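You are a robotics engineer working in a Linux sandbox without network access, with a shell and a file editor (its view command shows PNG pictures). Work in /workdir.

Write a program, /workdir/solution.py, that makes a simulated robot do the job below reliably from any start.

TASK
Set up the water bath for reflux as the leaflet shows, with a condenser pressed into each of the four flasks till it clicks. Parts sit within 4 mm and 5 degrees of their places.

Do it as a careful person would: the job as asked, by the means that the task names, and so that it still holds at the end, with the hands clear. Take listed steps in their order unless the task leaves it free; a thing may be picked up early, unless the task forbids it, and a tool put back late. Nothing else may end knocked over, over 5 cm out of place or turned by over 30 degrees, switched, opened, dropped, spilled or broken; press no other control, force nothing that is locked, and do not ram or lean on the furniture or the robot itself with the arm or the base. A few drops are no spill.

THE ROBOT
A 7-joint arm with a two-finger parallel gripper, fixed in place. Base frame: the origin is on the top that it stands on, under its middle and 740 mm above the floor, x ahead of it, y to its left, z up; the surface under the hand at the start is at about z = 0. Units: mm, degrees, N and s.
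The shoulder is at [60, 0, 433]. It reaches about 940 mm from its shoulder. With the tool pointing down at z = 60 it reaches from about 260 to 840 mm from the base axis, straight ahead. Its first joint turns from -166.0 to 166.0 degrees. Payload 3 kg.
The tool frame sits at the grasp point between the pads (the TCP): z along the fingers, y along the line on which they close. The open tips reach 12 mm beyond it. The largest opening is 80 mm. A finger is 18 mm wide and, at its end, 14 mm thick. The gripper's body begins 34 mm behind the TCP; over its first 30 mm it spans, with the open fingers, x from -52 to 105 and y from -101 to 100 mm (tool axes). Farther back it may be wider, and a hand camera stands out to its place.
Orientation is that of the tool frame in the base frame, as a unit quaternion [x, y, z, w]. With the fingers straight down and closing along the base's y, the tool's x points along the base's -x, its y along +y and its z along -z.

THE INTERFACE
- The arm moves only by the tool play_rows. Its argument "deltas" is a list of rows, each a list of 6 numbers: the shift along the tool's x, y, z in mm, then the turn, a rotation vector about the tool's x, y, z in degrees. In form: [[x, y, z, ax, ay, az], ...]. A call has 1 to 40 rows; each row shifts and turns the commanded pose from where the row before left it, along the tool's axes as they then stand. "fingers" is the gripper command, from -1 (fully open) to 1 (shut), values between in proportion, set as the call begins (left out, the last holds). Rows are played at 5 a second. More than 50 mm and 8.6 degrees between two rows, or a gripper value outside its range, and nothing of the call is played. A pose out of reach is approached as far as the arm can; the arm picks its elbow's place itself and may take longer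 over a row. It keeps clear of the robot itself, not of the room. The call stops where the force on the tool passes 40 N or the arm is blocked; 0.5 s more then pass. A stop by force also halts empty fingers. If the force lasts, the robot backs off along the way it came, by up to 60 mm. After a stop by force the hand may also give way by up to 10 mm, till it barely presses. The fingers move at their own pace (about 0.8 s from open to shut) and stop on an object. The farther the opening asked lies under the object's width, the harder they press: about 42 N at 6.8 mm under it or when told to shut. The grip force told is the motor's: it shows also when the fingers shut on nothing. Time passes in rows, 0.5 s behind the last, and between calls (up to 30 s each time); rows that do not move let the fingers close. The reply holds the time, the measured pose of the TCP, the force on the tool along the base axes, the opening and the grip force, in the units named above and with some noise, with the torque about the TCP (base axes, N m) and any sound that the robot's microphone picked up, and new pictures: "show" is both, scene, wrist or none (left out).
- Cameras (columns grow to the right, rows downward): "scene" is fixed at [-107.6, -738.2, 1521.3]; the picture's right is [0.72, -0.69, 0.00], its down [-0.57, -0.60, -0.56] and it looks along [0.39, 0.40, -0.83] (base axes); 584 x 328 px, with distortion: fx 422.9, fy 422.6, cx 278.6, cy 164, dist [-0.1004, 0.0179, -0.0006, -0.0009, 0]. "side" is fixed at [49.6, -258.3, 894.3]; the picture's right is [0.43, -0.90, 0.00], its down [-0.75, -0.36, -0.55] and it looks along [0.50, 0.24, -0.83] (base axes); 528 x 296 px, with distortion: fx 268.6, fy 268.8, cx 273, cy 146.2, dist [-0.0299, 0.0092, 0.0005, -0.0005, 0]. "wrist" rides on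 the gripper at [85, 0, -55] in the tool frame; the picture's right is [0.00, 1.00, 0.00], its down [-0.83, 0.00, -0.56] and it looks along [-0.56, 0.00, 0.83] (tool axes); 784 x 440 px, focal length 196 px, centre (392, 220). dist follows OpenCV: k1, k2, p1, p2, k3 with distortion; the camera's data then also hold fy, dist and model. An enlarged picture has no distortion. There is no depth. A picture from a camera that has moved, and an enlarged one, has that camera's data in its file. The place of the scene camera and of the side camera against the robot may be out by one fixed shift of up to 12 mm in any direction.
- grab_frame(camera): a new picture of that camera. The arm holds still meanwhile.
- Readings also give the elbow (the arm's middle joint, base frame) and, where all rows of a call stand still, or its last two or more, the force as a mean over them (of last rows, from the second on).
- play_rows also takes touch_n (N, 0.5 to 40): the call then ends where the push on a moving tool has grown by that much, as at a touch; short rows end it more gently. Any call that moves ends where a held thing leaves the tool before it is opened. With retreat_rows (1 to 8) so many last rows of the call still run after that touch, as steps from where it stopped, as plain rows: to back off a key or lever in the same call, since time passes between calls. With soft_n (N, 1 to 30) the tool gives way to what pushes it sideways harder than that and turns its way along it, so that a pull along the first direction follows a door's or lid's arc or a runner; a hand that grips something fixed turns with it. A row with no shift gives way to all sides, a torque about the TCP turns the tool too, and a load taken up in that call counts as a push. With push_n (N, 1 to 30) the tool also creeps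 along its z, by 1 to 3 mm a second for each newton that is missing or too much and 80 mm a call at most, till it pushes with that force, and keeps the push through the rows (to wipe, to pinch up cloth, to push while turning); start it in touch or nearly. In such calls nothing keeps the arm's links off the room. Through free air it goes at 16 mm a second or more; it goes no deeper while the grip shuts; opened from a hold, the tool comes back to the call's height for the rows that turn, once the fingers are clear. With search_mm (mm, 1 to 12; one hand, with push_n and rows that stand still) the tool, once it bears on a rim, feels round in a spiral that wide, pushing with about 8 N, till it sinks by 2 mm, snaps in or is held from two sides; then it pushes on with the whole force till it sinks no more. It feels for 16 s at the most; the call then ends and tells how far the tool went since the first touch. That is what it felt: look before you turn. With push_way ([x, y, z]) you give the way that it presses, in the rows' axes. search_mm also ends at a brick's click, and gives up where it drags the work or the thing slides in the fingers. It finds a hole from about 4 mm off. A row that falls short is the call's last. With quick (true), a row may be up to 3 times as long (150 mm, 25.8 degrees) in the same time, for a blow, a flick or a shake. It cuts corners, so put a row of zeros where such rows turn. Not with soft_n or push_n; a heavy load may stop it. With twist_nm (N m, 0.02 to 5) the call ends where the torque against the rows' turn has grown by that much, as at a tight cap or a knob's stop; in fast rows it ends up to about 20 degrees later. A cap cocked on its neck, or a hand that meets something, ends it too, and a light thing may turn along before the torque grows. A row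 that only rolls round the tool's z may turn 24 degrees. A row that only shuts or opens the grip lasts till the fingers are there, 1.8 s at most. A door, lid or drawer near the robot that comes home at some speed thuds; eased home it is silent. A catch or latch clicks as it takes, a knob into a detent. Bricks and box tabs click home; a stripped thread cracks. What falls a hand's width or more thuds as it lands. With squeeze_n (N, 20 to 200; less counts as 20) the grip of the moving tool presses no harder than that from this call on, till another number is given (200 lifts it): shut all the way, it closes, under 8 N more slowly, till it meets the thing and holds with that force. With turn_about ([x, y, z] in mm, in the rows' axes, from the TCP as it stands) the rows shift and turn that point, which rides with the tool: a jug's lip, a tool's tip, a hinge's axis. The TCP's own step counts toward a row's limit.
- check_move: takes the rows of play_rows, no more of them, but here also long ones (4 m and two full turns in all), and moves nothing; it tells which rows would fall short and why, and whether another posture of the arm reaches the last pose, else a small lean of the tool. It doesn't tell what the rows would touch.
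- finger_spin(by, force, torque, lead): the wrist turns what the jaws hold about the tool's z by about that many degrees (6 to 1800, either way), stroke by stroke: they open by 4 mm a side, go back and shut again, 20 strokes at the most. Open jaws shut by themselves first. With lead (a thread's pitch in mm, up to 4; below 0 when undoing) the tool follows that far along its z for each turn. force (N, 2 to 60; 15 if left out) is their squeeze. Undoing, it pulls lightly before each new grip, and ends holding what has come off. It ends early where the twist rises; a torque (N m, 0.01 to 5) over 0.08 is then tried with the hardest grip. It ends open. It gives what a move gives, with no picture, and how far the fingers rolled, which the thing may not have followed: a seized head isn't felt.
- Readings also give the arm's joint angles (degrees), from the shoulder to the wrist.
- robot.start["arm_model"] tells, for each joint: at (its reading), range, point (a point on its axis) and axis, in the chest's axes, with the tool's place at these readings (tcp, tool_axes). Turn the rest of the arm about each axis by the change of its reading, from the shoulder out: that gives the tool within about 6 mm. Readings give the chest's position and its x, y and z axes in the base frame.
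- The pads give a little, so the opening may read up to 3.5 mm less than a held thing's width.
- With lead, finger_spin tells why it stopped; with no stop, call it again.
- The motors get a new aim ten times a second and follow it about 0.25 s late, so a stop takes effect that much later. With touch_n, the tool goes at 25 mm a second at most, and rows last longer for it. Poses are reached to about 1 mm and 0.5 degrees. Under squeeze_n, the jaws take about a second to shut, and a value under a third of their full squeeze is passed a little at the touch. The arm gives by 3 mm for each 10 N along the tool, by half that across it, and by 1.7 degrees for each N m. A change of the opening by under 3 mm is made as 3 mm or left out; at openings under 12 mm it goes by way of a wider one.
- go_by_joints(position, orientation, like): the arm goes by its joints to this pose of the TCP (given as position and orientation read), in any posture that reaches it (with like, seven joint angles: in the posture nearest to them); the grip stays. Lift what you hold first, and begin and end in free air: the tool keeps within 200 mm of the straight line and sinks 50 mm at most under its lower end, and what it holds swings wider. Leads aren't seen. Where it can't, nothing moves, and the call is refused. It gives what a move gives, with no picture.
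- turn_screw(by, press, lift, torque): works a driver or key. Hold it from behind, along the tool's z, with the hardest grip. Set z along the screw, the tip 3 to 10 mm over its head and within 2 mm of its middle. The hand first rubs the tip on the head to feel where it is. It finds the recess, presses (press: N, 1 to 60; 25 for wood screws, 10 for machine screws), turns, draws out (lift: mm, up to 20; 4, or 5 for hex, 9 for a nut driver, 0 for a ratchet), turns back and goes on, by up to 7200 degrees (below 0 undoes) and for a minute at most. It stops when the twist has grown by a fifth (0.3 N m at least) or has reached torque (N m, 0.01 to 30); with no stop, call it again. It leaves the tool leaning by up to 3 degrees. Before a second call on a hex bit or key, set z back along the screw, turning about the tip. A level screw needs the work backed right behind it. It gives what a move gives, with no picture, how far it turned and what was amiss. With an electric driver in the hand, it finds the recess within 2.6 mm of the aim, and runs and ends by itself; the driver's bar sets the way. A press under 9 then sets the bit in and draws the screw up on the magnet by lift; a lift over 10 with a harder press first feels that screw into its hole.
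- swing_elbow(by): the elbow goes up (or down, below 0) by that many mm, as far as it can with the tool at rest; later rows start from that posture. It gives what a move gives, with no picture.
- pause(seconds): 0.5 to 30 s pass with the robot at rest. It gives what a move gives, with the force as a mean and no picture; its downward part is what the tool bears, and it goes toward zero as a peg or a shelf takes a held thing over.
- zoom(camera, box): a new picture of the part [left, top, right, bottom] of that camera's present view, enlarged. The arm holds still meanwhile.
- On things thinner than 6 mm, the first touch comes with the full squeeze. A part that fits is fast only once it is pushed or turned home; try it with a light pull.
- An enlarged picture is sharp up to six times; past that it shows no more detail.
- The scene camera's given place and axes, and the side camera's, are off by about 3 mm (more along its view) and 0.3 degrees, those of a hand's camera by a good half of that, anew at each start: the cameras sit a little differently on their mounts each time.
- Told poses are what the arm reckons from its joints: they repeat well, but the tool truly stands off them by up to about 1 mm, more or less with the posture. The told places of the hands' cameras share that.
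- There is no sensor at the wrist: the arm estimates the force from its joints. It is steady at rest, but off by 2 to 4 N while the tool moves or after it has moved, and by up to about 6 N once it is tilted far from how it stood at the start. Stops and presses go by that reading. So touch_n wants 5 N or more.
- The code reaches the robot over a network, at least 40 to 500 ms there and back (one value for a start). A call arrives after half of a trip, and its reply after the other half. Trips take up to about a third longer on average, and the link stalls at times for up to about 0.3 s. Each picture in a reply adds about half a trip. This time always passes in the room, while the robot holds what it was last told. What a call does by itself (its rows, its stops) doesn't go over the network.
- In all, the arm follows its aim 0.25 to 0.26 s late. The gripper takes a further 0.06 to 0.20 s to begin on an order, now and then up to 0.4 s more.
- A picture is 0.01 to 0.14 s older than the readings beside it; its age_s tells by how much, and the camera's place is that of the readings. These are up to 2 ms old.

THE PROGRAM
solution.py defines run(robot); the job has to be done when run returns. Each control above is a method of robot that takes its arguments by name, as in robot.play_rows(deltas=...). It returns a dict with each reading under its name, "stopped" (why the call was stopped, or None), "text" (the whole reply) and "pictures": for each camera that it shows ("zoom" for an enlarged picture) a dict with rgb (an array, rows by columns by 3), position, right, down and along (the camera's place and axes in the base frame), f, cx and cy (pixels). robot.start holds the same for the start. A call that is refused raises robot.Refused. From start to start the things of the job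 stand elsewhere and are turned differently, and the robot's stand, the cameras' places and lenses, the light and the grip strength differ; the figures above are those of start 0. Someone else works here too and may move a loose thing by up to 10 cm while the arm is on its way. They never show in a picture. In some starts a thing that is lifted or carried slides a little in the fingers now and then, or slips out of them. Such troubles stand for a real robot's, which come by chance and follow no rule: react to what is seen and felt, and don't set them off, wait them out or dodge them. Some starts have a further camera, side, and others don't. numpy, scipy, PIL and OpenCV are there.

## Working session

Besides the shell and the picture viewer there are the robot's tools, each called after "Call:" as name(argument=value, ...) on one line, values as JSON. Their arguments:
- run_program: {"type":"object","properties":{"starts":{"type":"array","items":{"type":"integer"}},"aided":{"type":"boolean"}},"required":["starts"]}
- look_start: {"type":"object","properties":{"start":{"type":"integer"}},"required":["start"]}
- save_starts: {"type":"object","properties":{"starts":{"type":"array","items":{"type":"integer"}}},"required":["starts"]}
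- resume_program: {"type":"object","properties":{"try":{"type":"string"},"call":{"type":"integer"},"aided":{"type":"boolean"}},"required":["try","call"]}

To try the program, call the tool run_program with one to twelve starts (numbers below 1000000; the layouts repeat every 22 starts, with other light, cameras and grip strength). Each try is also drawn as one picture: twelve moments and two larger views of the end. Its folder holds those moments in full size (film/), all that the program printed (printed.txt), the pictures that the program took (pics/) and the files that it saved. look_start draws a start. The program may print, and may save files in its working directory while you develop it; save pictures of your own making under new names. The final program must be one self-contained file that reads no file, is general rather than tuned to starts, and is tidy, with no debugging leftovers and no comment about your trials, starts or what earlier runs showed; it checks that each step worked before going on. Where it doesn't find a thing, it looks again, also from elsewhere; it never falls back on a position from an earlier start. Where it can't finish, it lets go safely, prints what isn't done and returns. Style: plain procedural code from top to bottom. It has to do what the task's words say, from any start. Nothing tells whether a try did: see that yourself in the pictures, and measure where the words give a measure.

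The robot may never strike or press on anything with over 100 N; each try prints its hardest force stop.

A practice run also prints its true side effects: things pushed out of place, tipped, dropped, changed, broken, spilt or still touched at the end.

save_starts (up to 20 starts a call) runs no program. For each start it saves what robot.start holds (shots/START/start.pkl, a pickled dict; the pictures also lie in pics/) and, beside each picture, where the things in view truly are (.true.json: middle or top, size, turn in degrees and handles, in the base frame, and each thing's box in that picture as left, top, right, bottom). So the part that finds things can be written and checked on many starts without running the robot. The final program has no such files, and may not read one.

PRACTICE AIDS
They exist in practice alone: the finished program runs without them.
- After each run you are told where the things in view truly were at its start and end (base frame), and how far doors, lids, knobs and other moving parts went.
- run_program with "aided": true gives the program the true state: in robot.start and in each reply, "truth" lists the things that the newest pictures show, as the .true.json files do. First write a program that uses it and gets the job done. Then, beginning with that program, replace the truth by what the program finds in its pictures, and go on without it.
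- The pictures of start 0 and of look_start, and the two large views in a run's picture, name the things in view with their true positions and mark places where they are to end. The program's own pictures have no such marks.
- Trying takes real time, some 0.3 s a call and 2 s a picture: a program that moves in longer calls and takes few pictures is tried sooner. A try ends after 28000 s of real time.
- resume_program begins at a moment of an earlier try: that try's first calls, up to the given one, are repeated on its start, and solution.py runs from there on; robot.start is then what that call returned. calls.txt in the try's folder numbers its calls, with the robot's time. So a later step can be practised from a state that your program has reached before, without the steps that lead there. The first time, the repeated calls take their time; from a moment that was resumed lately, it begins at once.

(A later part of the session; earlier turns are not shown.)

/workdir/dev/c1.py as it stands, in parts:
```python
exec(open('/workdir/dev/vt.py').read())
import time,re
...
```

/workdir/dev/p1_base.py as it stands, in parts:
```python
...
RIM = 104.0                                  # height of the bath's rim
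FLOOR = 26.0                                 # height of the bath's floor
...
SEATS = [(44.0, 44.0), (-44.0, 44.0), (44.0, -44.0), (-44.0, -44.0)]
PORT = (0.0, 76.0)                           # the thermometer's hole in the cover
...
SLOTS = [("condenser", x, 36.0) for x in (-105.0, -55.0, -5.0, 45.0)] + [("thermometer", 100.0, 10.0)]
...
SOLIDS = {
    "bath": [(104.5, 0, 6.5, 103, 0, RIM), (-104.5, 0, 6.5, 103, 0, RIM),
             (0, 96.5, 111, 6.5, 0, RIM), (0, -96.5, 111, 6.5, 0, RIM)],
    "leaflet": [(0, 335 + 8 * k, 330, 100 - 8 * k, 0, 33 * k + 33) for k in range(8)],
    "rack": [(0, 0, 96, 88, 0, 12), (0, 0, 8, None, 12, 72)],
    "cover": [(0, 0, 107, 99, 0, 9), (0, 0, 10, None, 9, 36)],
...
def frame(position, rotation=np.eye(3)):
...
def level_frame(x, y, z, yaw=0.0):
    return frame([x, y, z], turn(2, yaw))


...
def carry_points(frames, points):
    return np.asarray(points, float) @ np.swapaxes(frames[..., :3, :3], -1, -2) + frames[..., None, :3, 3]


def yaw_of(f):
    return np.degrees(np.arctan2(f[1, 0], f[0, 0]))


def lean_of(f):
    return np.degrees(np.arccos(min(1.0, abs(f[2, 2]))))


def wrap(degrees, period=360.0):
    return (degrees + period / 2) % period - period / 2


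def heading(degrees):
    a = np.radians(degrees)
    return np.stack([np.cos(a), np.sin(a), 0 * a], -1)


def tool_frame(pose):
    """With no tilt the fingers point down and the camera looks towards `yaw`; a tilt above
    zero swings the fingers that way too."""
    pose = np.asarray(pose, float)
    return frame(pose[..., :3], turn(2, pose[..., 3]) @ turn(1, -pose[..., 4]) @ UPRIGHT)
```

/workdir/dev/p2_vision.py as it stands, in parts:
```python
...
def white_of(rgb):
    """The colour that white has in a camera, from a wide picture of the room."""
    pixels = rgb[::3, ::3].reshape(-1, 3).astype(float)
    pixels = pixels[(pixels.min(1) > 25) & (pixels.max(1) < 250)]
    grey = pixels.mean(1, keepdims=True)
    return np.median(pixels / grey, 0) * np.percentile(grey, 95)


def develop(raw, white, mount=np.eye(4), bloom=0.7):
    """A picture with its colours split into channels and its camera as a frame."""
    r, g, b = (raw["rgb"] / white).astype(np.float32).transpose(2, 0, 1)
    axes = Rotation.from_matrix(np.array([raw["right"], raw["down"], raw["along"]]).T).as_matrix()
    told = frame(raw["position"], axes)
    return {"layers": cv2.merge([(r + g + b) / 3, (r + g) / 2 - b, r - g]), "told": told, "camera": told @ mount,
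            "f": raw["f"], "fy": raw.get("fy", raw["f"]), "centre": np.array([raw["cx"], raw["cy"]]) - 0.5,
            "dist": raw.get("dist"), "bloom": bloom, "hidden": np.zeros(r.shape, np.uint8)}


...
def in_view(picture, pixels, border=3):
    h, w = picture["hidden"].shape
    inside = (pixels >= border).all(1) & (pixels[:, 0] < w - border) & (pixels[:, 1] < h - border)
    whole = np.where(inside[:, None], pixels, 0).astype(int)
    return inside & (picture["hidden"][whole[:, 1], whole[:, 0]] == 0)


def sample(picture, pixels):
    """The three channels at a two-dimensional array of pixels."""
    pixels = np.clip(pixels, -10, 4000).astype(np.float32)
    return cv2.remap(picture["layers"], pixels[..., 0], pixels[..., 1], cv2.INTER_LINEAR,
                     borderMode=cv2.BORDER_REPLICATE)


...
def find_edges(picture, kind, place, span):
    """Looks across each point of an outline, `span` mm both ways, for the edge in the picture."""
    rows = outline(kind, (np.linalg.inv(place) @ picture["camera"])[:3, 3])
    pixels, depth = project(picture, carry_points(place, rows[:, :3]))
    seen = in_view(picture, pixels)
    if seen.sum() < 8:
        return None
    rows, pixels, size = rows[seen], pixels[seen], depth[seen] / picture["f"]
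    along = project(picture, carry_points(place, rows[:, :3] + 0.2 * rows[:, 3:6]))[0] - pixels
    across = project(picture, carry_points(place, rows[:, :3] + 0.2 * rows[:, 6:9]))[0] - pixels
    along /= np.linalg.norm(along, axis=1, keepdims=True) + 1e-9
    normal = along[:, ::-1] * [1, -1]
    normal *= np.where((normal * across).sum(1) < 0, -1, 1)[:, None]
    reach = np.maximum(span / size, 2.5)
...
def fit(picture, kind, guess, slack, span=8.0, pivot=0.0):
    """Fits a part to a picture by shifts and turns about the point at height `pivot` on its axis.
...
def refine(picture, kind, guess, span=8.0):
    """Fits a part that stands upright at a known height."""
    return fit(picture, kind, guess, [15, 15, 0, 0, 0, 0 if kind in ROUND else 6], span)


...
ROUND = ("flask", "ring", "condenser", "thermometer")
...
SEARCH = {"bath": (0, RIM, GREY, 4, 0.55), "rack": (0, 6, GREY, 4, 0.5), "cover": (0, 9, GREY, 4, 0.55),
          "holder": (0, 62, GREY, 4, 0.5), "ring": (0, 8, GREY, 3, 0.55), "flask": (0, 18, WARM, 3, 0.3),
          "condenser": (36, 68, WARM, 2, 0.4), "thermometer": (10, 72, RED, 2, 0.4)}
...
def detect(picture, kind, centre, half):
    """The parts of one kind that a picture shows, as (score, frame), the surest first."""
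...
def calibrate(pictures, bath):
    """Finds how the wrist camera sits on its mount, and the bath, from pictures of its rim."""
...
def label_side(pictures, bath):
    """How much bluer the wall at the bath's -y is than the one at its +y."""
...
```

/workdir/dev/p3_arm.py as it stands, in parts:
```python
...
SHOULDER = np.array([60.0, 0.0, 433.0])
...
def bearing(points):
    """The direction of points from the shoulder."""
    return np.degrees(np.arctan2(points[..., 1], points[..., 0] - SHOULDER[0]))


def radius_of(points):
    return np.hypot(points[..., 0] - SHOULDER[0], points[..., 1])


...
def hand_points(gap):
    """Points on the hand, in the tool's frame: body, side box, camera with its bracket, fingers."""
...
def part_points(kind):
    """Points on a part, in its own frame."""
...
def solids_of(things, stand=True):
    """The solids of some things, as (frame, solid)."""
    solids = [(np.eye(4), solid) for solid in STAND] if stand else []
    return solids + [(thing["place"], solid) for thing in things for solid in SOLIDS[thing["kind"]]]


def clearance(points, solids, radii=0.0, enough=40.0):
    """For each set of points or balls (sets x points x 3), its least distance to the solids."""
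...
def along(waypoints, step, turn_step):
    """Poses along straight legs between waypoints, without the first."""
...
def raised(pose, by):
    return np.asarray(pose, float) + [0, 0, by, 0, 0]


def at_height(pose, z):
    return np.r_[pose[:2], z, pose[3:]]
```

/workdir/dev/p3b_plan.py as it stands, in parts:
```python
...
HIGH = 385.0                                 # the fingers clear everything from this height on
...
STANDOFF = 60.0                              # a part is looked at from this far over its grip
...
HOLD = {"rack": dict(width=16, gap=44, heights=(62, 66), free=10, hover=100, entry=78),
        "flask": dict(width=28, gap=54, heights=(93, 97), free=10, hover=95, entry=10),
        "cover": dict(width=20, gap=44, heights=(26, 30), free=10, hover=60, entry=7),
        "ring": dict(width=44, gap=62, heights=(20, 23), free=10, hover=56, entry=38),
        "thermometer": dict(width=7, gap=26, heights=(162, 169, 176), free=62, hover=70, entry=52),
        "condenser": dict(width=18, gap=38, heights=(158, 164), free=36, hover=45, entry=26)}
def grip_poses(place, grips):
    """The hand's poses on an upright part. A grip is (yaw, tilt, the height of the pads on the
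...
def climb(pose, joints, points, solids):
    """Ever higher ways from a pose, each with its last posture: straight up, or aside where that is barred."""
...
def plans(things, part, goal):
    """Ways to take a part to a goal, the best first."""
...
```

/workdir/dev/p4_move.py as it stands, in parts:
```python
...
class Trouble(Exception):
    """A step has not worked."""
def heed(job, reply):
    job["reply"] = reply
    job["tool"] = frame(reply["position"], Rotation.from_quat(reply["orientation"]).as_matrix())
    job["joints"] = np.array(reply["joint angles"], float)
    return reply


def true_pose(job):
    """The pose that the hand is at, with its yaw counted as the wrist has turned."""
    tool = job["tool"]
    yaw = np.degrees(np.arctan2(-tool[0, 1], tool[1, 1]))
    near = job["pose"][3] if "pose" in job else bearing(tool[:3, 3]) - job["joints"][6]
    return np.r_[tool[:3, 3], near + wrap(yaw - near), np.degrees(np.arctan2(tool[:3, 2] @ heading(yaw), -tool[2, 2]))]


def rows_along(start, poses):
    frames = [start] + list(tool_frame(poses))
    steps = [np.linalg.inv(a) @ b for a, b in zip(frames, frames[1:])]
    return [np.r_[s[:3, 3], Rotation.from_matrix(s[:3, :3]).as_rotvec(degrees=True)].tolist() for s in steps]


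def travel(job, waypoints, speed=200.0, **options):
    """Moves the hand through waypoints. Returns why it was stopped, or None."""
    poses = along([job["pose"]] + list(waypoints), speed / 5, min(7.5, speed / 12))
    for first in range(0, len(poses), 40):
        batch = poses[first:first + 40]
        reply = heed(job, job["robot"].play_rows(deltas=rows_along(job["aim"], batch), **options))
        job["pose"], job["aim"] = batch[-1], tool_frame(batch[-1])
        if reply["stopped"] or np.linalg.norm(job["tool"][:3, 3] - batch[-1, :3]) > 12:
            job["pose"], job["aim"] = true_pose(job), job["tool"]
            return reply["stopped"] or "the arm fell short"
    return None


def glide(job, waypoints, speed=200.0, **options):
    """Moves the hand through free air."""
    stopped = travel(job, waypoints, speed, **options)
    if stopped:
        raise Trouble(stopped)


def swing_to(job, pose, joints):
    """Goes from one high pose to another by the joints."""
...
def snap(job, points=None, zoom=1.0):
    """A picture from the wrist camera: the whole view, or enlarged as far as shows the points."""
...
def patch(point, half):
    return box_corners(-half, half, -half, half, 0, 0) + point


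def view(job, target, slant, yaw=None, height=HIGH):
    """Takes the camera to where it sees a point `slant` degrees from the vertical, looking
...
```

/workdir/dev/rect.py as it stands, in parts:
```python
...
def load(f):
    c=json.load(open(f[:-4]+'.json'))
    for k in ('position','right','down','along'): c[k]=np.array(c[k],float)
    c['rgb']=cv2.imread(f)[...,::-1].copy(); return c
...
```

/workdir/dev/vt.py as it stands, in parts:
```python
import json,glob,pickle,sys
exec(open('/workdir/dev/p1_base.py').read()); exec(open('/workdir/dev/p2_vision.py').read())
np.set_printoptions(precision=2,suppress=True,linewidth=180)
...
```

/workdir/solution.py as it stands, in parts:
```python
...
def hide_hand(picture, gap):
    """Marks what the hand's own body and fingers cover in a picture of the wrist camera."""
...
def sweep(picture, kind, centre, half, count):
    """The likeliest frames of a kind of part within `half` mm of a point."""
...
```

```bash
cd /workdir; head -14 runs/009_start4/calls.txt | cut -c1-150; cat runs/009_start4/pics/008_zoom.json | head -c 600; echo; python3 - <<'EOF'
s=open('dev/p2_vision.py').read()
s=s.replace('''    seen = in_view(picture, pixels)
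    if seen.sum() < 8:''','''    seen = in_view(picture, pixels) & in_sight(picture, carry_points(place, rows[:, :3]))
    if seen.sum() < 8:''')
s=s.replace('''def sample(picture, pixels):''','''def in_sight(picture, points):
    """Which points none of the picture's solids hide."""
    rays = picture["camera"][:3, 3] - points
    length = np.linalg.norm(rays, axis=1)[:, None]
    steps = np.minimum(np.geomspace(4, 300, 50) / length, 1)
    return clearance(points[:, None] + steps[..., None] * rays[:, None], picture["solids"], enough=1.0) > -0.5


def sample(picture, pixels):''')
s=s.replace('"bloom": bloom, "hidden"','"bloom": bloom, "solids": [], "hidden"')
open('dev/p2_vision.py','w').write(s)
s=open('dev/vt.py').read()
s=s.replace("exec(open('/workdir/dev/p2_vision.py').read())","exec(open('/workdir/dev/p2_vision.py').read()); exec(open('/workdir/dev/p3_arm.py').read()); exec(open('/workdir/dev/p3b_plan.py').read())")
open('dev/vt.py','w').write(s)
s=open('dev/p4_move.py').read()
s=s.replace('''def travel(job, waypoints, speed=200.0, **options):
    """Moves the hand through waypoints. Returns why it was stopped, or None."""
    poses = along([job["pose"]] + list(waypoints), speed / 5, min(7.5, speed / 12))''','''def travel(job, waypoints, speed=200.0, **options):
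    """Moves the hand through waypoints. Returns why it was stopped, or None."""
    poses = along([job["pose"]] + list(waypoints), speed / 5, min(7.5, speed / 16))''')
s=s.replace('''    """Moves the hand through free air."""
    stopped = travel(job, waypoints, speed, **options)
    if stopped:
        raise Trouble(stopped)
''','''    """Moves the hand through free air and lets it come to rest."""
    stopped = travel(job, list(waypoints) + [waypoints[-1]], speed, **options)
    if stopped:
        raise Trouble(stopped)


def set_jaws(job, gap):
    travel(job, [job["pose"]], fingers=1 - gap / 40)


def in_reach(job, waypoints):
    rows = rows_along(job["aim"], along([job["pose"]] + list(waypoints), 200, 45))
    text = job["robot"].check_move(deltas=rows[:40])["text"]
    note(job, "check", text=text if "every row is in reach" not in text else None)
    return "every row is in reach" in text
''')
open('dev/p4_move.py','w').write(s)
EOF
cat > dev/p5_stock.py <<'EOF'
# ---------------------------------------------------------------- knowing where things are

LOOSE = {"holder": 1, "rack": 1, "cover": 1, "flask": 4, "ring": 4}       # what stands on the bench


def things_of(job, kind, done=None):
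    return [thing for thing in job["things"] if thing["kind"] == kind and done in (None, thing["done"])]


def apart(a, b):
    """The level distance between two frames."""
    return np.linalg.norm(a[:2, 3] - b[:2, 3])


def behind_others(job, picture, *parts):
    """The picture, with all things but the given parts as what may hide them."""
    others = [thing for thing in job["things"] if thing["kind"] != "leaflet" and not any(thing is part for part in parts)]
    return dict(picture, solids=solids_of(others))


def find_bath(job):
    """Finds the bath, and from it how the wrist camera sits on its mount."""
    ahead = bearing(job["pose"])
    for side in (0, 45, -45, 90, -90, 135, -135):
        middle = SHOULDER * [1, 1, 0] + 520 * heading(ahead + side)
        try:
            view(job, middle, 15, ahead + side, 480)
            found = detect(snap(job), "bath", middle, 400)
            if found:
                return study_bath(job, found[0][1])
        except Trouble:
            continue
    raise Trouble("the bath was not found")


def study_bath(job, bath):
    top = bath[:3, 3] + [0, 0, RIM]
    pictures = []
    for side in (0, 90, 180, 270):
        view(job, top, 30, yaw_of(bath) + side)
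        pictures.append(snap(job, patch(top, 130)))
        if side in (0, 180):
            high = job["pose"]
            glide(job, [np.r_[top[:2], 270, high[3], -10]])
            pictures.append(snap(job, patch(top, 130)))
            glide(job, [high])
    mount, bloom, bath, agree = calibrate(pictures, bath)
    blue = label_side(pictures, bath)
    note(job, "bath", place=bath, agree=agree, blue=blue, mount=mount[:3, 3], bloom=bloom)
    if agree < 0.5 or abs(blue) < 0.02:
        raise Trouble("this is not the bath")
    job["mount"], job["bloom"] = mount, bloom
    bath = bath @ level_frame(0, 0, 0, 180 * (blue < 0))
    job["things"] += [{"kind": kind, "place": bath, "done": True} for kind in ("bath", "leaflet")]


def follow_holder(job, picture, holder):
    """Puts what stands in the holder at its slots."""
    inside = [thing for thing in job["things"] if "slot" in thing]
    ends = [holder["place"], holder["place"] @ level_frame(0, 0, 0, 180)]
    if inside:
        holder["place"] = max(ends, key=lambda end: end[:3, 0] @ inside[0]["place"][:3, 0])
    else:
        kind, x, foot = SLOTS[-1]
        holder["place"] = max(ends, key=lambda end: refine(picture, kind, end @ level_frame(x, 0, foot), 4)[1])
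        inside = [{"kind": kind, "slot": level_frame(x, 0, foot), "done": False} for kind, x, foot in SLOTS]
        job["things"] += inside
    for thing in inside:
        thing["place"] = holder["place"] @ thing["slot"]


def take_stock(job, picture, centre, half):
    """Brings the list of things that wait on the bench up to date with a picture."""
    bath = things_of(job, "bath")[0]["place"]
    for kind, count in LOOSE.items():
        if len(things_of(job, kind, True)) >= count:
            continue
        for thing in things_of(job, kind, False):
            if np.abs(thing["place"][:2, 3] - centre[:2]).max() < half:
                place, score, shown = refine(behind_others(job, picture, thing), kind, thing["place"], 5)
                if shown > 0.6 and score > SEARCH[kind][4]:
                    thing["place"] = place
                elif shown > 0.8:
                    job["things"] = [other for other in job["things"] if other is not thing]
        for _, place in detect(picture, kind, centre, half):
            known = solids_of([thing for thing in job["things"] if thing["kind"] == kind])
            middle = place[None, None, :3, 3] + [0, 0, 3]
            if clearance(middle, known)[0] > 25 and np.abs((np.linalg.inv(bath) @ place)[:2, 3]).max() > 125:
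                job["things"].append({"kind": kind, "place": place, "done": False})
    for holder in things_of(job, "holder")[-1:]:
        follow_holder(job, picture, holder)
    note(job, "stock", centre=centre, half=half)


def look_at(job, point, slant=24):
    view(job, point, slant)
    take_stock(job, snap(job, patch(point, 220)), point, 240)


def look_round(job, slant=24):
    """Looks at the bench on all sides of the bath till every part is accounted for."""
    bath = things_of(job, "bath")[0]["place"]
    for point in carry_points(bath, [(-260, 0, 0), (290, -40, 0), (0, -190, 0), (260, -200, 0), (260, 120, 0),
                                     (-240, -170, 0), (-240, 130, 0), (430, -60, 0), (-400, 0, 0)]):
        if all(len(things_of(job, kind)) >= count for kind, count in LOOSE.items()):
            return
        try:
            look_at(job, point, slant)
        except Trouble:
            continue


EOF
cat > dev/p6_job.py <<'EOF'
# ---------------------------------------------------------------- moving one part

def close_up(job, *parts):
    """An enlarged picture of some parts."""
    points = np.vstack([carry_points(part["place"], part_points(part["kind"])) for part in parts])
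    return behind_others(job, snap(job, points), *parts)


def approach(job, part, goal):
    """Brings the open hand over a part and looks at it from there. Returns the plan."""
    for plan in plans(job["things"], part, goal):
        note(job, "plan", grip=plan["grip"], cost=plan["cost"], want=plan["joints"])
        try:
            swing_to(job, plan["down"][0], plan["joints"])
        except Trouble:
            continue
        if in_reach(job, plan["down"][1:] + [plan["start"]] + plan["across"]):
            break
    else:
        raise Trouble("it is out of reach")
    glide(job, plan["down"][1:], fingers=1 - HOLD[part["kind"]]["gap"] / 40)
    place, score, shown = refine(close_up(job, part), part["kind"], part["place"], 5)
    note(job, "hover", part, place=place, score=score, shown=shown)
    if score < 0.25 or apart(place, part["place"]) > 7:
        raise Trouble("it is not where it was")
    if part["kind"] not in ROUND:
        plan["grip"] = plan["grip"] + [wrap(yaw_of(place) - yaw_of(part["place"])), 0, 0, 0]
    part["place"] = place
    return plan


def take(job, part, plan):
    """Grips a part. Returns its frame in the tool's frame."""
    width = HOLD[part["kind"]]["width"]
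    pose = grip_poses(part["place"], [plan["grip"]])[0]
    glide(job, [raised(pose, STANDOFF), raised(pose, 35)], 100)
    pose[:3] += job["aim"][:3, 3] - job["tool"][:3, 3]
    glide(job, [pose], 25, touch_n=8)
    hold = np.linalg.inv(job["tool"]) @ part["place"]
    set_jaws(job, 0)
    note(job, "grip", part, place=job["tool"] @ hold)
    if not width - 5 < job["reply"]["finger_gap"] < width + 4:
        raise Trouble("the jaws have not closed on it")
    hold[1, 3] -= (hold @ [0, 0, plan["grip"][2], 1])[1]
    return hold


def look_in_hand(job, part, hold, height):
    """Measures how a part sits in the hand, which holds it at `height`."""
    part["place"] = job["tool"] @ hold
    if part["kind"] in ROUND:
        part["place"] = part["place"] @ level_frame(0, 0, 0, job["pose"][3] - yaw_of(part["place"]))
    slack = [2, 0.5, 2, 0.4, 2, 0] if part["kind"] in ROUND else [2, 2, 2, 2, 2, 3]
    place, score, shown = fit(close_up(job, part), part["kind"], part["place"], slack, 6, height)
    note(job, "hand", part, place=place, score=score, shown=shown, height=height)
    return hold if TRUST_GRIP else np.linalg.inv(job["tool"]) @ place


def pose_for(job, kind, hold, goal):
    """The pose at which the part in the hand stands upright at its goal."""
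    now, pose = job["tool"] @ hold, job["pose"].copy()
    pose[4] += np.degrees(np.arctan2(now[:3, 2] @ heading(pose[3]), now[2, 2]))
    if kind not in ROUND:
        pose[3] += wrap(yaw_of(goal) - yaw_of(now), 180)
    pose[:3] += goal[:3, 3] - (tool_frame(pose) @ np.linalg.inv(job["aim"]) @ now)[:3, 3]
    return pose


def lower(job, part, hold, goal, height):
    """Lowers the part in the hand into its place."""
    kind = part["kind"]
    over = job["pose"]
    for _ in range(3):
        hold = look_in_hand(job, part, hold, height)
        pose = pose_for(job, kind, hold, goal)
        glide(job, [at_height(pose, job["pose"][2]), raised(pose, HOLD[kind]["entry"] + 12)], 80)
        pose = pose_for(job, kind, hold, goal)
        note(job, "entry", part, place=job["tool"] @ hold, goal=goal, shoot=True)
        stopped = (travel(job, [raised(pose, HOLD[kind]["entry"] + 8), raised(pose, 6)], 20, touch_n=6)
                   or travel(job, [raised(pose, -8)], 8, touch_n=6))
        part["place"] = job["tool"] @ hold
        note(job, "down", part, place=part["place"], goal=goal, text=stopped, shoot=True)
        if part["place"][2, 3] - goal[2, 3] < (12 if kind == "condenser" else 5):
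            return
        glide(job, [at_height(job["pose"], over[2])], 60)
    raise Trouble("it does not go into its place")


def press_home(job, part):
    way = job["aim"][:3, :3].T @ [0, 0, -1]
    reply = heed(job, job["robot"].play_rows(deltas=[[0] * 6] * 15, push_n=30, push_way=way.tolist()))
    job["pose"], job["aim"] = true_pose(job), job["tool"]
    note(job, "press", part, text=reply["text"][:400], shoot=True)


def let_go(job, kind):
    set_jaws(job, HOLD[kind]["gap"])
    glide(job, [raised(job["pose"], STANDOFF)], 80)


def rise(job):
    """Takes the hand up to where it clears everything."""
    if job["pose"][2] < HIGH:
        points, solids = hand_points(job["reply"]["finger_gap"]), solids_of(job["things"])
        ways = (way for way, _ in climb(job["pose"], job["joints"], points, solids) if way[-1][2] >= HIGH)
        glide(job, next(ways, [at_height(job["pose"], HIGH)]))


def move_part(job, part, goal):
    plan = approach(job, part, goal)
    hold = take(job, part, plan)
    shift = np.r_[job["pose"][:2] - plan["start"][:2], 0, job["pose"][3] - plan["start"][3], 0]
    way = [pose + shift for pose in plan["across"][:-2]] + plan["across"][-2:]
    glide(job, way[:1], 50)
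    glide(job, way[1:], 150)
    lower(job, part, hold, goal, plan["grip"][2])
    if part["kind"] == "condenser":
        press_home(job, part)
    part["done"] = True
    part.pop("slot", None)
    let_go(job, part["kind"])
    part["place"] = level_frame(*part["place"][:2, 3], goal[2, 3], yaw_of(part["place"]))
    place, score, shown = refine(close_up(job, part), part["kind"], part["place"], 5)
    note(job, "after", part, place=place, score=score, shown=shown, goal=goal)
    if score > 0.4 and part["kind"] not in ROUND:
        part["place"] = place


def install(job, kind, goal):
    """Takes the handiest waiting part of a kind to a goal."""
    for attempt in range(4):
        try:
            rise(job)
            look_round(job, 24 + 6 * attempt)
            for _ in range(2):
                parts = sorted(things_of(job, kind, False), key=lambda part: abs(radius_of(part["place"][:3, 3]) - 520))
                if not parts:
                    raise Trouble("none was found")
                if not _:
                    look_at(job, parts[0]["place"][:3, 3] * [1, 1, 0])
            move_part(job, parts[0], goal)
            return parts[0]
        except Trouble as trouble:
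            note(job, "TROUBLE", text=str(trouble))
            let_go(job, kind)
    raise Trouble(f"a {kind} is not in place")


def set_up(job):
    find_bath(job)
    bath = things_of(job, "bath")[0]["place"]
    seats = sorted(SEATS, key=lambda seat: -radius_of(carry_points(bath, [(*seat, 0)])[0]))
    install(job, "rack", bath @ level_frame(0, 0, FLOOR))
    for seat in seats:
        install(job, "flask", bath @ level_frame(*seat, FLOOR + 3))
    install(job, "cover", bath @ level_frame(0, 0, 98))
    for seat in seats:
        install(job, "ring", bath @ level_frame(*seat, 102))
    install(job, "thermometer", bath @ level_frame(*PORT, 55))
    for seat in seats:
        install(job, "condenser", bath @ level_frame(*seat, 113))


def run(robot):
    first = robot.start["pictures"]["wrist"]
    job = {"robot": robot, "mount": np.eye(4), "bloom": 0.6, "white": white_of(first["rgb"]), "things": []}
    job["lens"] = develop(first, job["white"])
    heed(job, robot.start)
    job["pose"], job["aim"] = true_pose(job), job["tool"]
    try:
        glide(job, [at_height(job["pose"], HIGH)])
        set_up(job)
    except Trouble as trouble:
        print("Not done:", trouble)
    rise(job)
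EOF
cat > dev/log.py <<'EOF'


# ---- development only
import pickle, time, traceback
TRUST_GRIP = True
NAMES = {'condenser': 'air condenser', 'cover': 'bath cover', 'thermometer': 'bath thermometer', 'ring': 'cover ring', 'rack': 'flask rack', 'flask': 'reflux flask', 'holder': 'condenser holder'}
LOG = []


class Spy:
    def __init__(self, robot):
        self.robot, self.start, self.Refused, self.truth, self.raw, self.n = robot, robot.start, robot.Refused, None, None, 0

    def __getattr__(self, name):
        def call(**kw):
            r = getattr(self.robot, name)(**kw)
            self.n += 1
            if r.get('pictures'):
                self.truth = r.get('truth')
                self.raw = dict(list(r['pictures'].values())[0])
            if r.get('stopped') and 'touch' not in r['stopped']:
                print('   stop:', self.n, name, r['stopped'][:200])
            for line in r['text'].split('\n'):
                if 'sound' in line.lower() or 'heard' in line.lower():
                    print('   ', self.n, line[:150])
            return r
        return call


def note(job, label, part=None, shoot=False, **info):
    spy = job['robot']
    if label == 'check' and info['text'] is None:
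        return
    if shoot and spy.start.get('truth') is not None:
        p = part['place'] if 'place' not in info else info['place']
        snap(job, carry_points(p, part_points(part['kind']) * [1.3, 1.3, 1] - [0, 0, 15]))
    s = '%3d %4.0fs %s' % (spy.n, job['reply']['time'], label)
    truth = spy.truth['things'] if isinstance(spy.truth, dict) else spy.truth
    if part is not None:
        s += ' ' + part['kind']
        top = SOLIDS[part['kind']][-1][5] / 2
        mid = (info.get('place', part['place']) @ [0, 0, top, 1])[:3]
        near = [t for t in truth or [] if t['name'] == NAMES[part['kind']]]
        if near:
            t = min(near, key=lambda t: np.linalg.norm(mid - t['centre']))
            s += ' true%s tilt%s err%s' % (np.round(t['centre']).astype(int).tolist(), t['tilt'], (mid - t['centre']).round(1).tolist())
            if part['kind'] not in ROUND:
                s += ' yawerr %.1f' % wrap(yaw_of(info.get('place', part['place'])) - t['yaw'], 180)
        if 'place' in info:
            s += ' lean %.1f' % lean_of(info['place'])
            if label in ('hand', 'hover', 'after'):
                s += ' moved%s' % (mid - (part['place'] @ [0, 0, top, 1])[:3]).round(1).tolist()
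        if 'goal' in info:
            s += ' togoal%s' % (info['place'][:3, 3] - info['goal'][:3, 3]).round(1).tolist()
        if label in ('grip', 'down', 'press', 'entry'):
            s += ' gap %.1f F%s lag%s' % (job['reply']['finger_gap'], np.round(job['reply']['contact_force'], 0).tolist(), (job['tool'][:3, 3] - job['aim'][:3, 3]).round(1).tolist())
    elif label == 'stock':
        s += ' ' + ' '.join('%s%d' % (k[:2], len(things_of(job, k, False))) for k in LOOSE)
    elif 'place' in info:
        s += ' %s %.2f' % (info['place'][:3, 3].round(1).tolist(), yaw_of(info['place']))
    for k, v in info.items():
        if k not in ('place', 'goal', 'centre', 'half', 'height') and v is not None:
            s += ' %s=%s' % (k, v if isinstance(v, str) else np.round(v, 2 if np.size(v) < 4 else 0).tolist())
    print(s, flush=True)
    raw = dict(spy.raw or {})
    if label in ('hover', 'hand', 'after', 'stock') or shoot:
        raw['rgb'] = cv2.imencode('.png', raw['rgb'][..., ::-1])[1]
    else:
        raw = None
    LOG.append(dict(info, label=label, n=spy.n, raw=raw, truth=truth, part=part and dict(part), things=[dict(t) for t in job['things']], reply={k: v for k, v in job['reply'].items() if k != 'pictures'},
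                    **{k: job[k] for k in ('tool', 'aim', 'pose', 'mount', 'bloom', 'white', 'joints')}))


plain_run = run


def run(robot):
    try:
        plain_run(Spy(robot))
    except Exception:
        print(traceback.format_exc())
    pickle.dump(LOG, open('log.pkl', 'wb'))
EOF
sed -i 's/LOG.append(dict(info, label=label/LOG.append(dict({k: v for k, v in info.items() if k not in ("mount", "bloom")}, label=label/' dev/log.py
cat > dev/build.sh <<'EOF'
cd /workdir/dev; cat p1_base.py p2_vision.py p3_arm.py p3b_plan.py p4_move.py p5_stock.py p6_job.py log.py > ../solution.py; python3 -m pyflakes ../solution.py 2>/dev/null || python3 -m py_compile ../solution.py
EOF
sh dev/build.sh
```

```text
1 1.1 s play_rows
2 3.7 s go_by_joints
3 5.0 s pause
4 5.3 s grab_frame
5 8.2 s go_by_joints
6 9.5 s pause
7 9.8 s zoom
8 11.8 s play_rows
9 13.1 s pause
10 13.4 s zoom
11 15.4 s play_rows
12 18.8 s go_by_joints
13 20.1 s pause
14 20.5 s zoom
{"position": [323.9, -120.4, 439.1], "right": [-0.0021, 1.0, 0.0002], "down": [0.8252, 0.0016, 0.5649], "along": [0.5649, 0.0013, -0.8252], "f": 678.6, "cx": 392.7, "cy": 313.1, "age_s": 0.037}
```

Call:
run_program(starts=[5], aided=true)

```text
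start 5: the program ran to its end; ended at 221 s after 138 calls; force stops 0; side effects: none; picture: runs/010_start5/film.png
truly, at the start (base frame, mm): flask rack middle [255.0, 190.0, 36.0], turned 3.0 degrees; bath cover middle [236.0, -30.0, 18.0], turned 0.0 degrees; reflux flask middle [668.0, 5.0, 55.0], turned 162.0 degrees; cover ring middle [415.0, -112.0, 12.0], turned -171.0 degrees; reflux flask middle [779.0, -7.0, 55.0], turned 180.0 degrees; cover ring middle [540.0, -79.0, 12.0], turned 170.0 degrees; reflux flask middle [916.0, 6.0, 55.0], turned -169.0 degrees; cover ring middle [664.0, -117.0, 12.0], turned -171.0 degrees; reflux flask middle [889.0, -89.0, 55.0], turned 165.0 degrees; cover ring middle [767.0, -98.0, 12.0], turned 174.0 degrees; bath thermometer middle [861.0, 130.0, 101.0], turned 161.0 degrees; air condenser middle [668.0, 197.0, 124.0], turned 161.0 degrees; air condenser middle [715.0, 180.0, 124.0], turned 161.0 degrees; air condenser middle [762.0, 164.0, 124.0], turned 161.0 degrees; air condenser middle [810.0, 148.0, 124.0], turned 161.0 degrees; leaflet middle [419.0, 418.0, 133.0], turned -1.0 degrees
truly, at the end (base frame, mm): flask rack middle [255.0, 190.0, 36.0], turned 3.0 degrees; bath cover middle [236.0, -30.0, 18.0], turned 0.0 degrees; reflux flask middle [668.0, 5.0, 55.0], turned 162.0 degrees; cover ring middle [415.0, -112.0, 12.0], turned -171.0 degrees; reflux flask middle [779.0, -7.0, 55.0], turned 180.0 degrees; cover ring middle [540.0, -79.0, 12.0], turned 170.0 degrees; reflux flask middle [916.0, 6.0, 55.0], turned -169.0 degrees; cover ring middle [664.0, -117.0, 12.0], turned -171.0 degrees; reflux flask middle [889.0, -89.0, 55.0], turned 165.0 degrees; cover ring middle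 [767.0, -98.0, 12.0], turned 174.0 degrees; bath thermometer middle [861.0, 130.0, 101.0], turned 161.0 degrees; air condenser middle [668.0, 197.0, 124.0], turned 161.0 degrees; air condenser middle [715.0, 180.0, 124.0], turned 161.0 degrees; air condenser middle [762.0, 164.0, 124.0], turned 161.0 degrees; air condenser middle [810.0, 148.0, 124.0], turned 161.0 degrees
 22   30s bath [509.0, 78.5, 0.0] -0.07 agree=0.95 blue=0.09000000357627869 mount=[0.98, -1.81, 3.85] bloom=0.64
 25   38s stock ho0 ra0 co0 fl0 ri0
 28   44s stock ho0 ra0 co0 fl0 ri0
 31   48s stock ho0 ra0 co0 fl0 ri0
 34   52s stock ho0 ra0 co0 fl0 ri0
 37   56s stock ho0 ra0 co0 fl0 ri0
 40   62s stock ho0 ra0 co0 fl0 ri0
 43   67s stock ho0 ra0 co0 fl0 ri0
 46   74s stock ho0 ra0 co0 fl0 ri0
 49   80s stock ho0 ra0 co0 fl0 ri0
 49   80s TROUBLE text=none was found
 54   87s stock ho0 ra0 co0 fl0 ri0
 57   92s stock ho0 ra0 co0 fl0 ri0
 60   97s stock ho0 ra0 co0 fl0 ri0
 63  101s stock ho0 ra0 co0 fl0 ri0
 66  105s stock ho0 ra0 co0 fl0 ri0
 69  110s stock ho0 ra0 co0 fl0 ri0
 72  114s stock ho0 ra0 co0 fl0 ri0
 75  120s stock ho0 ra0 co0 fl0 ri0
 78  126s stock ho0 ra0 co0 fl0 ri0
 78  126s TROUBLE text=none was found
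 83  132s stock ho0 ra0 co0 fl0 ri0
 86  137s stock ho0 ra0 co0 fl0 ri0
 89  142s stock ho0 ra0 co0 fl0 ri0
 92  146s stock ho0 ra0 co0 fl0 ri0
 95  150s stock ho0 ra0 co0 fl0 ri0
 98  155s stock ho0 ra0 co0 fl0 ri0
101  159s stock ho0 ra0 co0 fl0 ri0
104  165s stock ho0 ra0 co0 fl0 ri0
107  171s stock ho0 ra0 co0 fl0 ri0
107  171s TROUBLE text=none was found
112  178s stock ho0 ra0 co0 fl0 ri0
115  184s stock ho0 ra0 co0 fl0 ri0
118  189s stock ho0 ra0 co0 fl0 ri0
121  193s stock ho0 ra0 co0 fl0 ri0
124  196s stock ho0 ra0 co0 fl0 ri0
127  201s stock ho0 ra0 co0 fl0 ri0
130  206s stock ho0 ra0 co0 fl0 ri0
133  212s stock ho0 ra0 co0 fl0 ri0
136  217s stock ho0 ra0 co0 fl0 ri0
136  217s TROUBLE text=none was found
Not done: a rack is not in place
```

```bash
cd /workdir; cat >> dev/vt.py <<'EOF'
def logs(d): return pickle.load(open(f'/workdir/runs/{d}/log.pkl','rb'))
def lpic(e):
    r=dict(e['raw']); bgr=cv2.imdecode(r['rgb'],1); r['rgb']=bgr[...,::-1]
    p=develop(r,e['white'],e['mount'],e['bloom']); hide_hand(p,e['reply']['finger_gap']); p['bgr']=bgr; return p
EOF
cat > /tmp/d.py <<'EOF'
exec(open('/workdir/dev/vt.py').read())
L=logs('010_start5'); e=L[1]; p=lpic(e); print(e['centre'],e['half'],e['truth'] if not isinstance(e['truth'],list) else e['truth'][:1])
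print(detect(p,'rack',e['centre'],240), sweep(p,'rack',e['centre'],240,2))
EOF
python3 /tmp/d.py; grep -n "def things_of" -A3 solution.py; grep -n "^def " solution.py | awk '{print $2}' | cut -d'(' -f1 | sort | uniq -d
```

```text
[249.04  78.83   0.  ] 240 [{'name': 'flask rack', 'centre': [255.0, 190.0, 36.0], 'size': [192.0, 176.0, 72.0], 'yaw': 3.0, 'tilt': 0, 'foot_top_z': [0.0, 72.0]}]
[(np.float64(0.6989063416381902), array([[  1.  ,  -0.05,   0.  , 253.4 ],
       [  0.05,   1.  ,   0.  , 189.32],
       [  0.  ,   0.  ,   1.  ,   0.  ],
       [  0.  ,   0.  ,   0.  ,   1.  ]]))] [array([[  1.  ,  -0.07,   0.  , 253.04],
       [  0.07,   1.  ,   0.  , 190.83],
       [  0.  ,   0.  ,   1.  ,   0.  ],
       [  0.  ,   0.  ,   0.  ,   1.  ]]), array([[  0.03,  -1.  ,   0.  , 257.04],
       [  1.  ,   0.03,   0.  , -33.17],
       [  0.  ,   0.  ,   1.  ,   0.  ],
       [  0.  ,   0.  ,   0.  ,   1.  ]])]
891:def things_of(job, kind, done=None):
892-    return [thing for thing in job["things"] if thing["kind"] == kind and done in (None, thing["done"])]
893-
894-
run
```

```bash
cd /workdir; sed -i 's/known = solids_of(\[thing for thing in job\["things"\] if thing\["kind"\] == kind\])/known = solids_of(things_of(job, kind), stand=False)/' dev/p5_stock.py; sed -i "s/np.round(v, 2 if np.size(v) < 4 else 0).tolist()/np.round(np.asarray(v, float), 2 if np.size(v) < 4 else 0).tolist()/" dev/log.py; sh dev/build.sh
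```

```text
(no output)
```

Call:
run_program(starts=[5], aided=true)

```text
start 5: the program ran to its end; ended at 432 s after 293 calls; force stops 0; side effects: none; picture: runs/011_start5/film.png
truly, at the start (base frame, mm): flask rack middle [255.0, 190.0, 36.0], turned 3.0 degrees; bath cover middle [236.0, -30.0, 18.0], turned 0.0 degrees; reflux flask middle [668.0, 5.0, 55.0], turned 162.0 degrees; cover ring middle [415.0, -112.0, 12.0], turned -171.0 degrees; reflux flask middle [779.0, -7.0, 55.0], turned 180.0 degrees; cover ring middle [540.0, -79.0, 12.0], turned 170.0 degrees; reflux flask middle [916.0, 6.0, 55.0], turned -169.0 degrees; cover ring middle [664.0, -117.0, 12.0], turned -171.0 degrees; reflux flask middle [889.0, -89.0, 55.0], turned 165.0 degrees; cover ring middle [767.0, -98.0, 12.0], turned 174.0 degrees; bath thermometer middle [861.0, 130.0, 101.0], turned 161.0 degrees; air condenser middle [668.0, 197.0, 124.0], turned 161.0 degrees; air condenser middle [715.0, 180.0, 124.0], turned 161.0 degrees; air condenser middle [762.0, 164.0, 124.0], turned 161.0 degrees; air condenser middle [810.0, 148.0, 124.0], turned 161.0 degrees; leaflet middle [419.0, 418.0, 133.0], turned -1.0 degrees
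truly, at the end (base frame, mm): flask rack middle [510.0, 80.0, 62.0], turned -1.0 degrees; bath cover middle [510.0, 80.0, 117.0], turned 0.0 degrees; reflux flask middle [555.0, 125.0, 85.0], turned -140.0 degrees; cover ring middle [466.0, 124.0, 115.0], turned -137.0 degrees; reflux flask middle [552.0, 36.0, 85.0], turned 169.0 degrees; cover ring middle [553.0, 125.0, 115.0], turned -167.0 degrees; reflux flask middle [467.0, 36.0, 85.0], turned -122.0 degrees; cover ring middle [553.0, 36.0, 115.0], turned -156.0 degrees; reflux flask middle [467.0, 125.0, 85.0], turned -157.0 degrees; cover ring middle [466.0, 37.0, 115.0], turned -173.0 degrees; bath thermometer middle [861.0, 130.0, 101.0], turned 161.0 degrees; air condenser middle [668.0, 197.0, 124.0], turned 161.0 degrees; air condenser middle [715.0, 180.0, 124.0], turned 161.0 degrees; air condenser middle [762.0, 164.0, 124.0], turned 161.0 degrees; air condenser middle [810.0, 148.0, 124.0], turned 161.0 degrees; leaflet middle [419.0, 418.0, 133.0], turned -1.0 degrees
 grip=[37.0, 0.0, 23.0, 0.0] cost=28.75 want=[-8.0, 32.0, 0.0, 80.0, 0.0, 68.0, -45.0]
238  354s hover ring true[767, -98, 12] tilt0 err[-2.1, -1.8, -0.5] lean 0.0 moved[-0.7, -0.3, 0.0] score=1.0 shown=1.0
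241  360s grip ring true[767, -98, 12] tilt0 err[-2.3, -1.7, -0.2] lean 0.1 gap 43.2 F[2.0, 0.0, 2.0] lag[0.9, -0.4, -0.6]
244  365s hand ring true[468, 36, 169] tilt0 err[-2.0, -2.0, -1.5] lean 0.8 moved[0.2, 0.3, -1.7] score=0.71 shown=0.8
246  366s entry ring true[467, 37, 163] tilt0 err[-2.4, -2.0, 0.7] lean 0.3 togoal[-0.1, 0.3, 50.2] gap 43.2 F[2.0, 1.0, 1.0] lag[1.1, -0.4, -0.7]
   stop: 248 play_rows stopped in row 5: the force on the tool changed by as much as was asked; the commanded pose now lies on the row's line, as far along as the tool got
249  371s down ring true[466, 37, 115] tilt0 err[-1.7, -2.4, -0.0] lean 0.2 togoal[-0.5, -0.1, 1.5] gap 43.2 F[1.0, -0.0, 3.0] lag[0.0, 0.0, 0.0] text=stopped in row 5: the force on the tool changed by as much as was asked; the commanded pose now lies on the row's line, as far along as the tool got
252  374s after ring true[466, 37, 115] tilt0 err[-0.6, -1.5, -1.5] lean 0.0 moved[1.1, 1.0, 0.0] togoal[0.6, 0.9, 0.0] score=0.71 shown=0.76
256  379s stock ho3 ra0 co0 fl0 ri0
256  379s plan grip=[28.0, 0.0, 162.0, 0.0] cost=16.35 want=[28.0, -32.0, 0.0, 156.0, 0.0, 57.0, 0.0]
260  385s hover thermometer true[861, 130, 101] tilt0 err[-486.3, 35.8, -0.5] lean 0.0 moved[0.0, 0.0, 0.0] score=0.0 shown=1.0
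260  385s TROUBLE text=it is not where it was
266  394s stock ho3 ra0 co0 fl0 ri0
266  394s plan grip=[28.0, 0.0, 162.0, 0.0] cost=16.35 want=[28.0, -32.0, 0.0, 156.0, 0.0, 57.0, 0.0]
270  399s hover thermometer true[861, 130, 101] tilt0 err[-486.3, 35.8, -0.5] lean 0.0 moved[0.0, 0.0, 0.0] score=0.0 shown=1.0
270  399s TROUBLE text=it is not where it was
276  408s stock ho3 ra0 co0 fl0 ri0
276  408s plan grip=[28.0, 0.0, 162.0, 0.0] cost=16.35 want=[28.0, -32.0, 0.0, 156.0, 0.0, 57.0, 0.0]
280  414s hover thermometer true[861, 130, 101] tilt0 err[-486.1, 35.3, -0.5] lean 0.0 moved[0.2, -0.5, 0.0] score=0.0 shown=1.0
280  414s TROUBLE text=it is not where it was
286  422s stock ho3 ra0 co0 fl0 ri0
286  422s plan grip=[28.0, 0.0, 162.0, 0.0] cost=16.35 want=[28.0, -32.0, 0.0, 156.0, 0.0, 57.0, 0.0]
290  428s hover thermometer true[861, 130, 101] tilt0 err[-485.8, 34.0, -0.5] lean 0.0 moved[0.6, -1.8, 0.0] score=0.0 shown=1.0
290  428s TROUBLE text=it is not where it was
Not done: a thermometer is not in place
```

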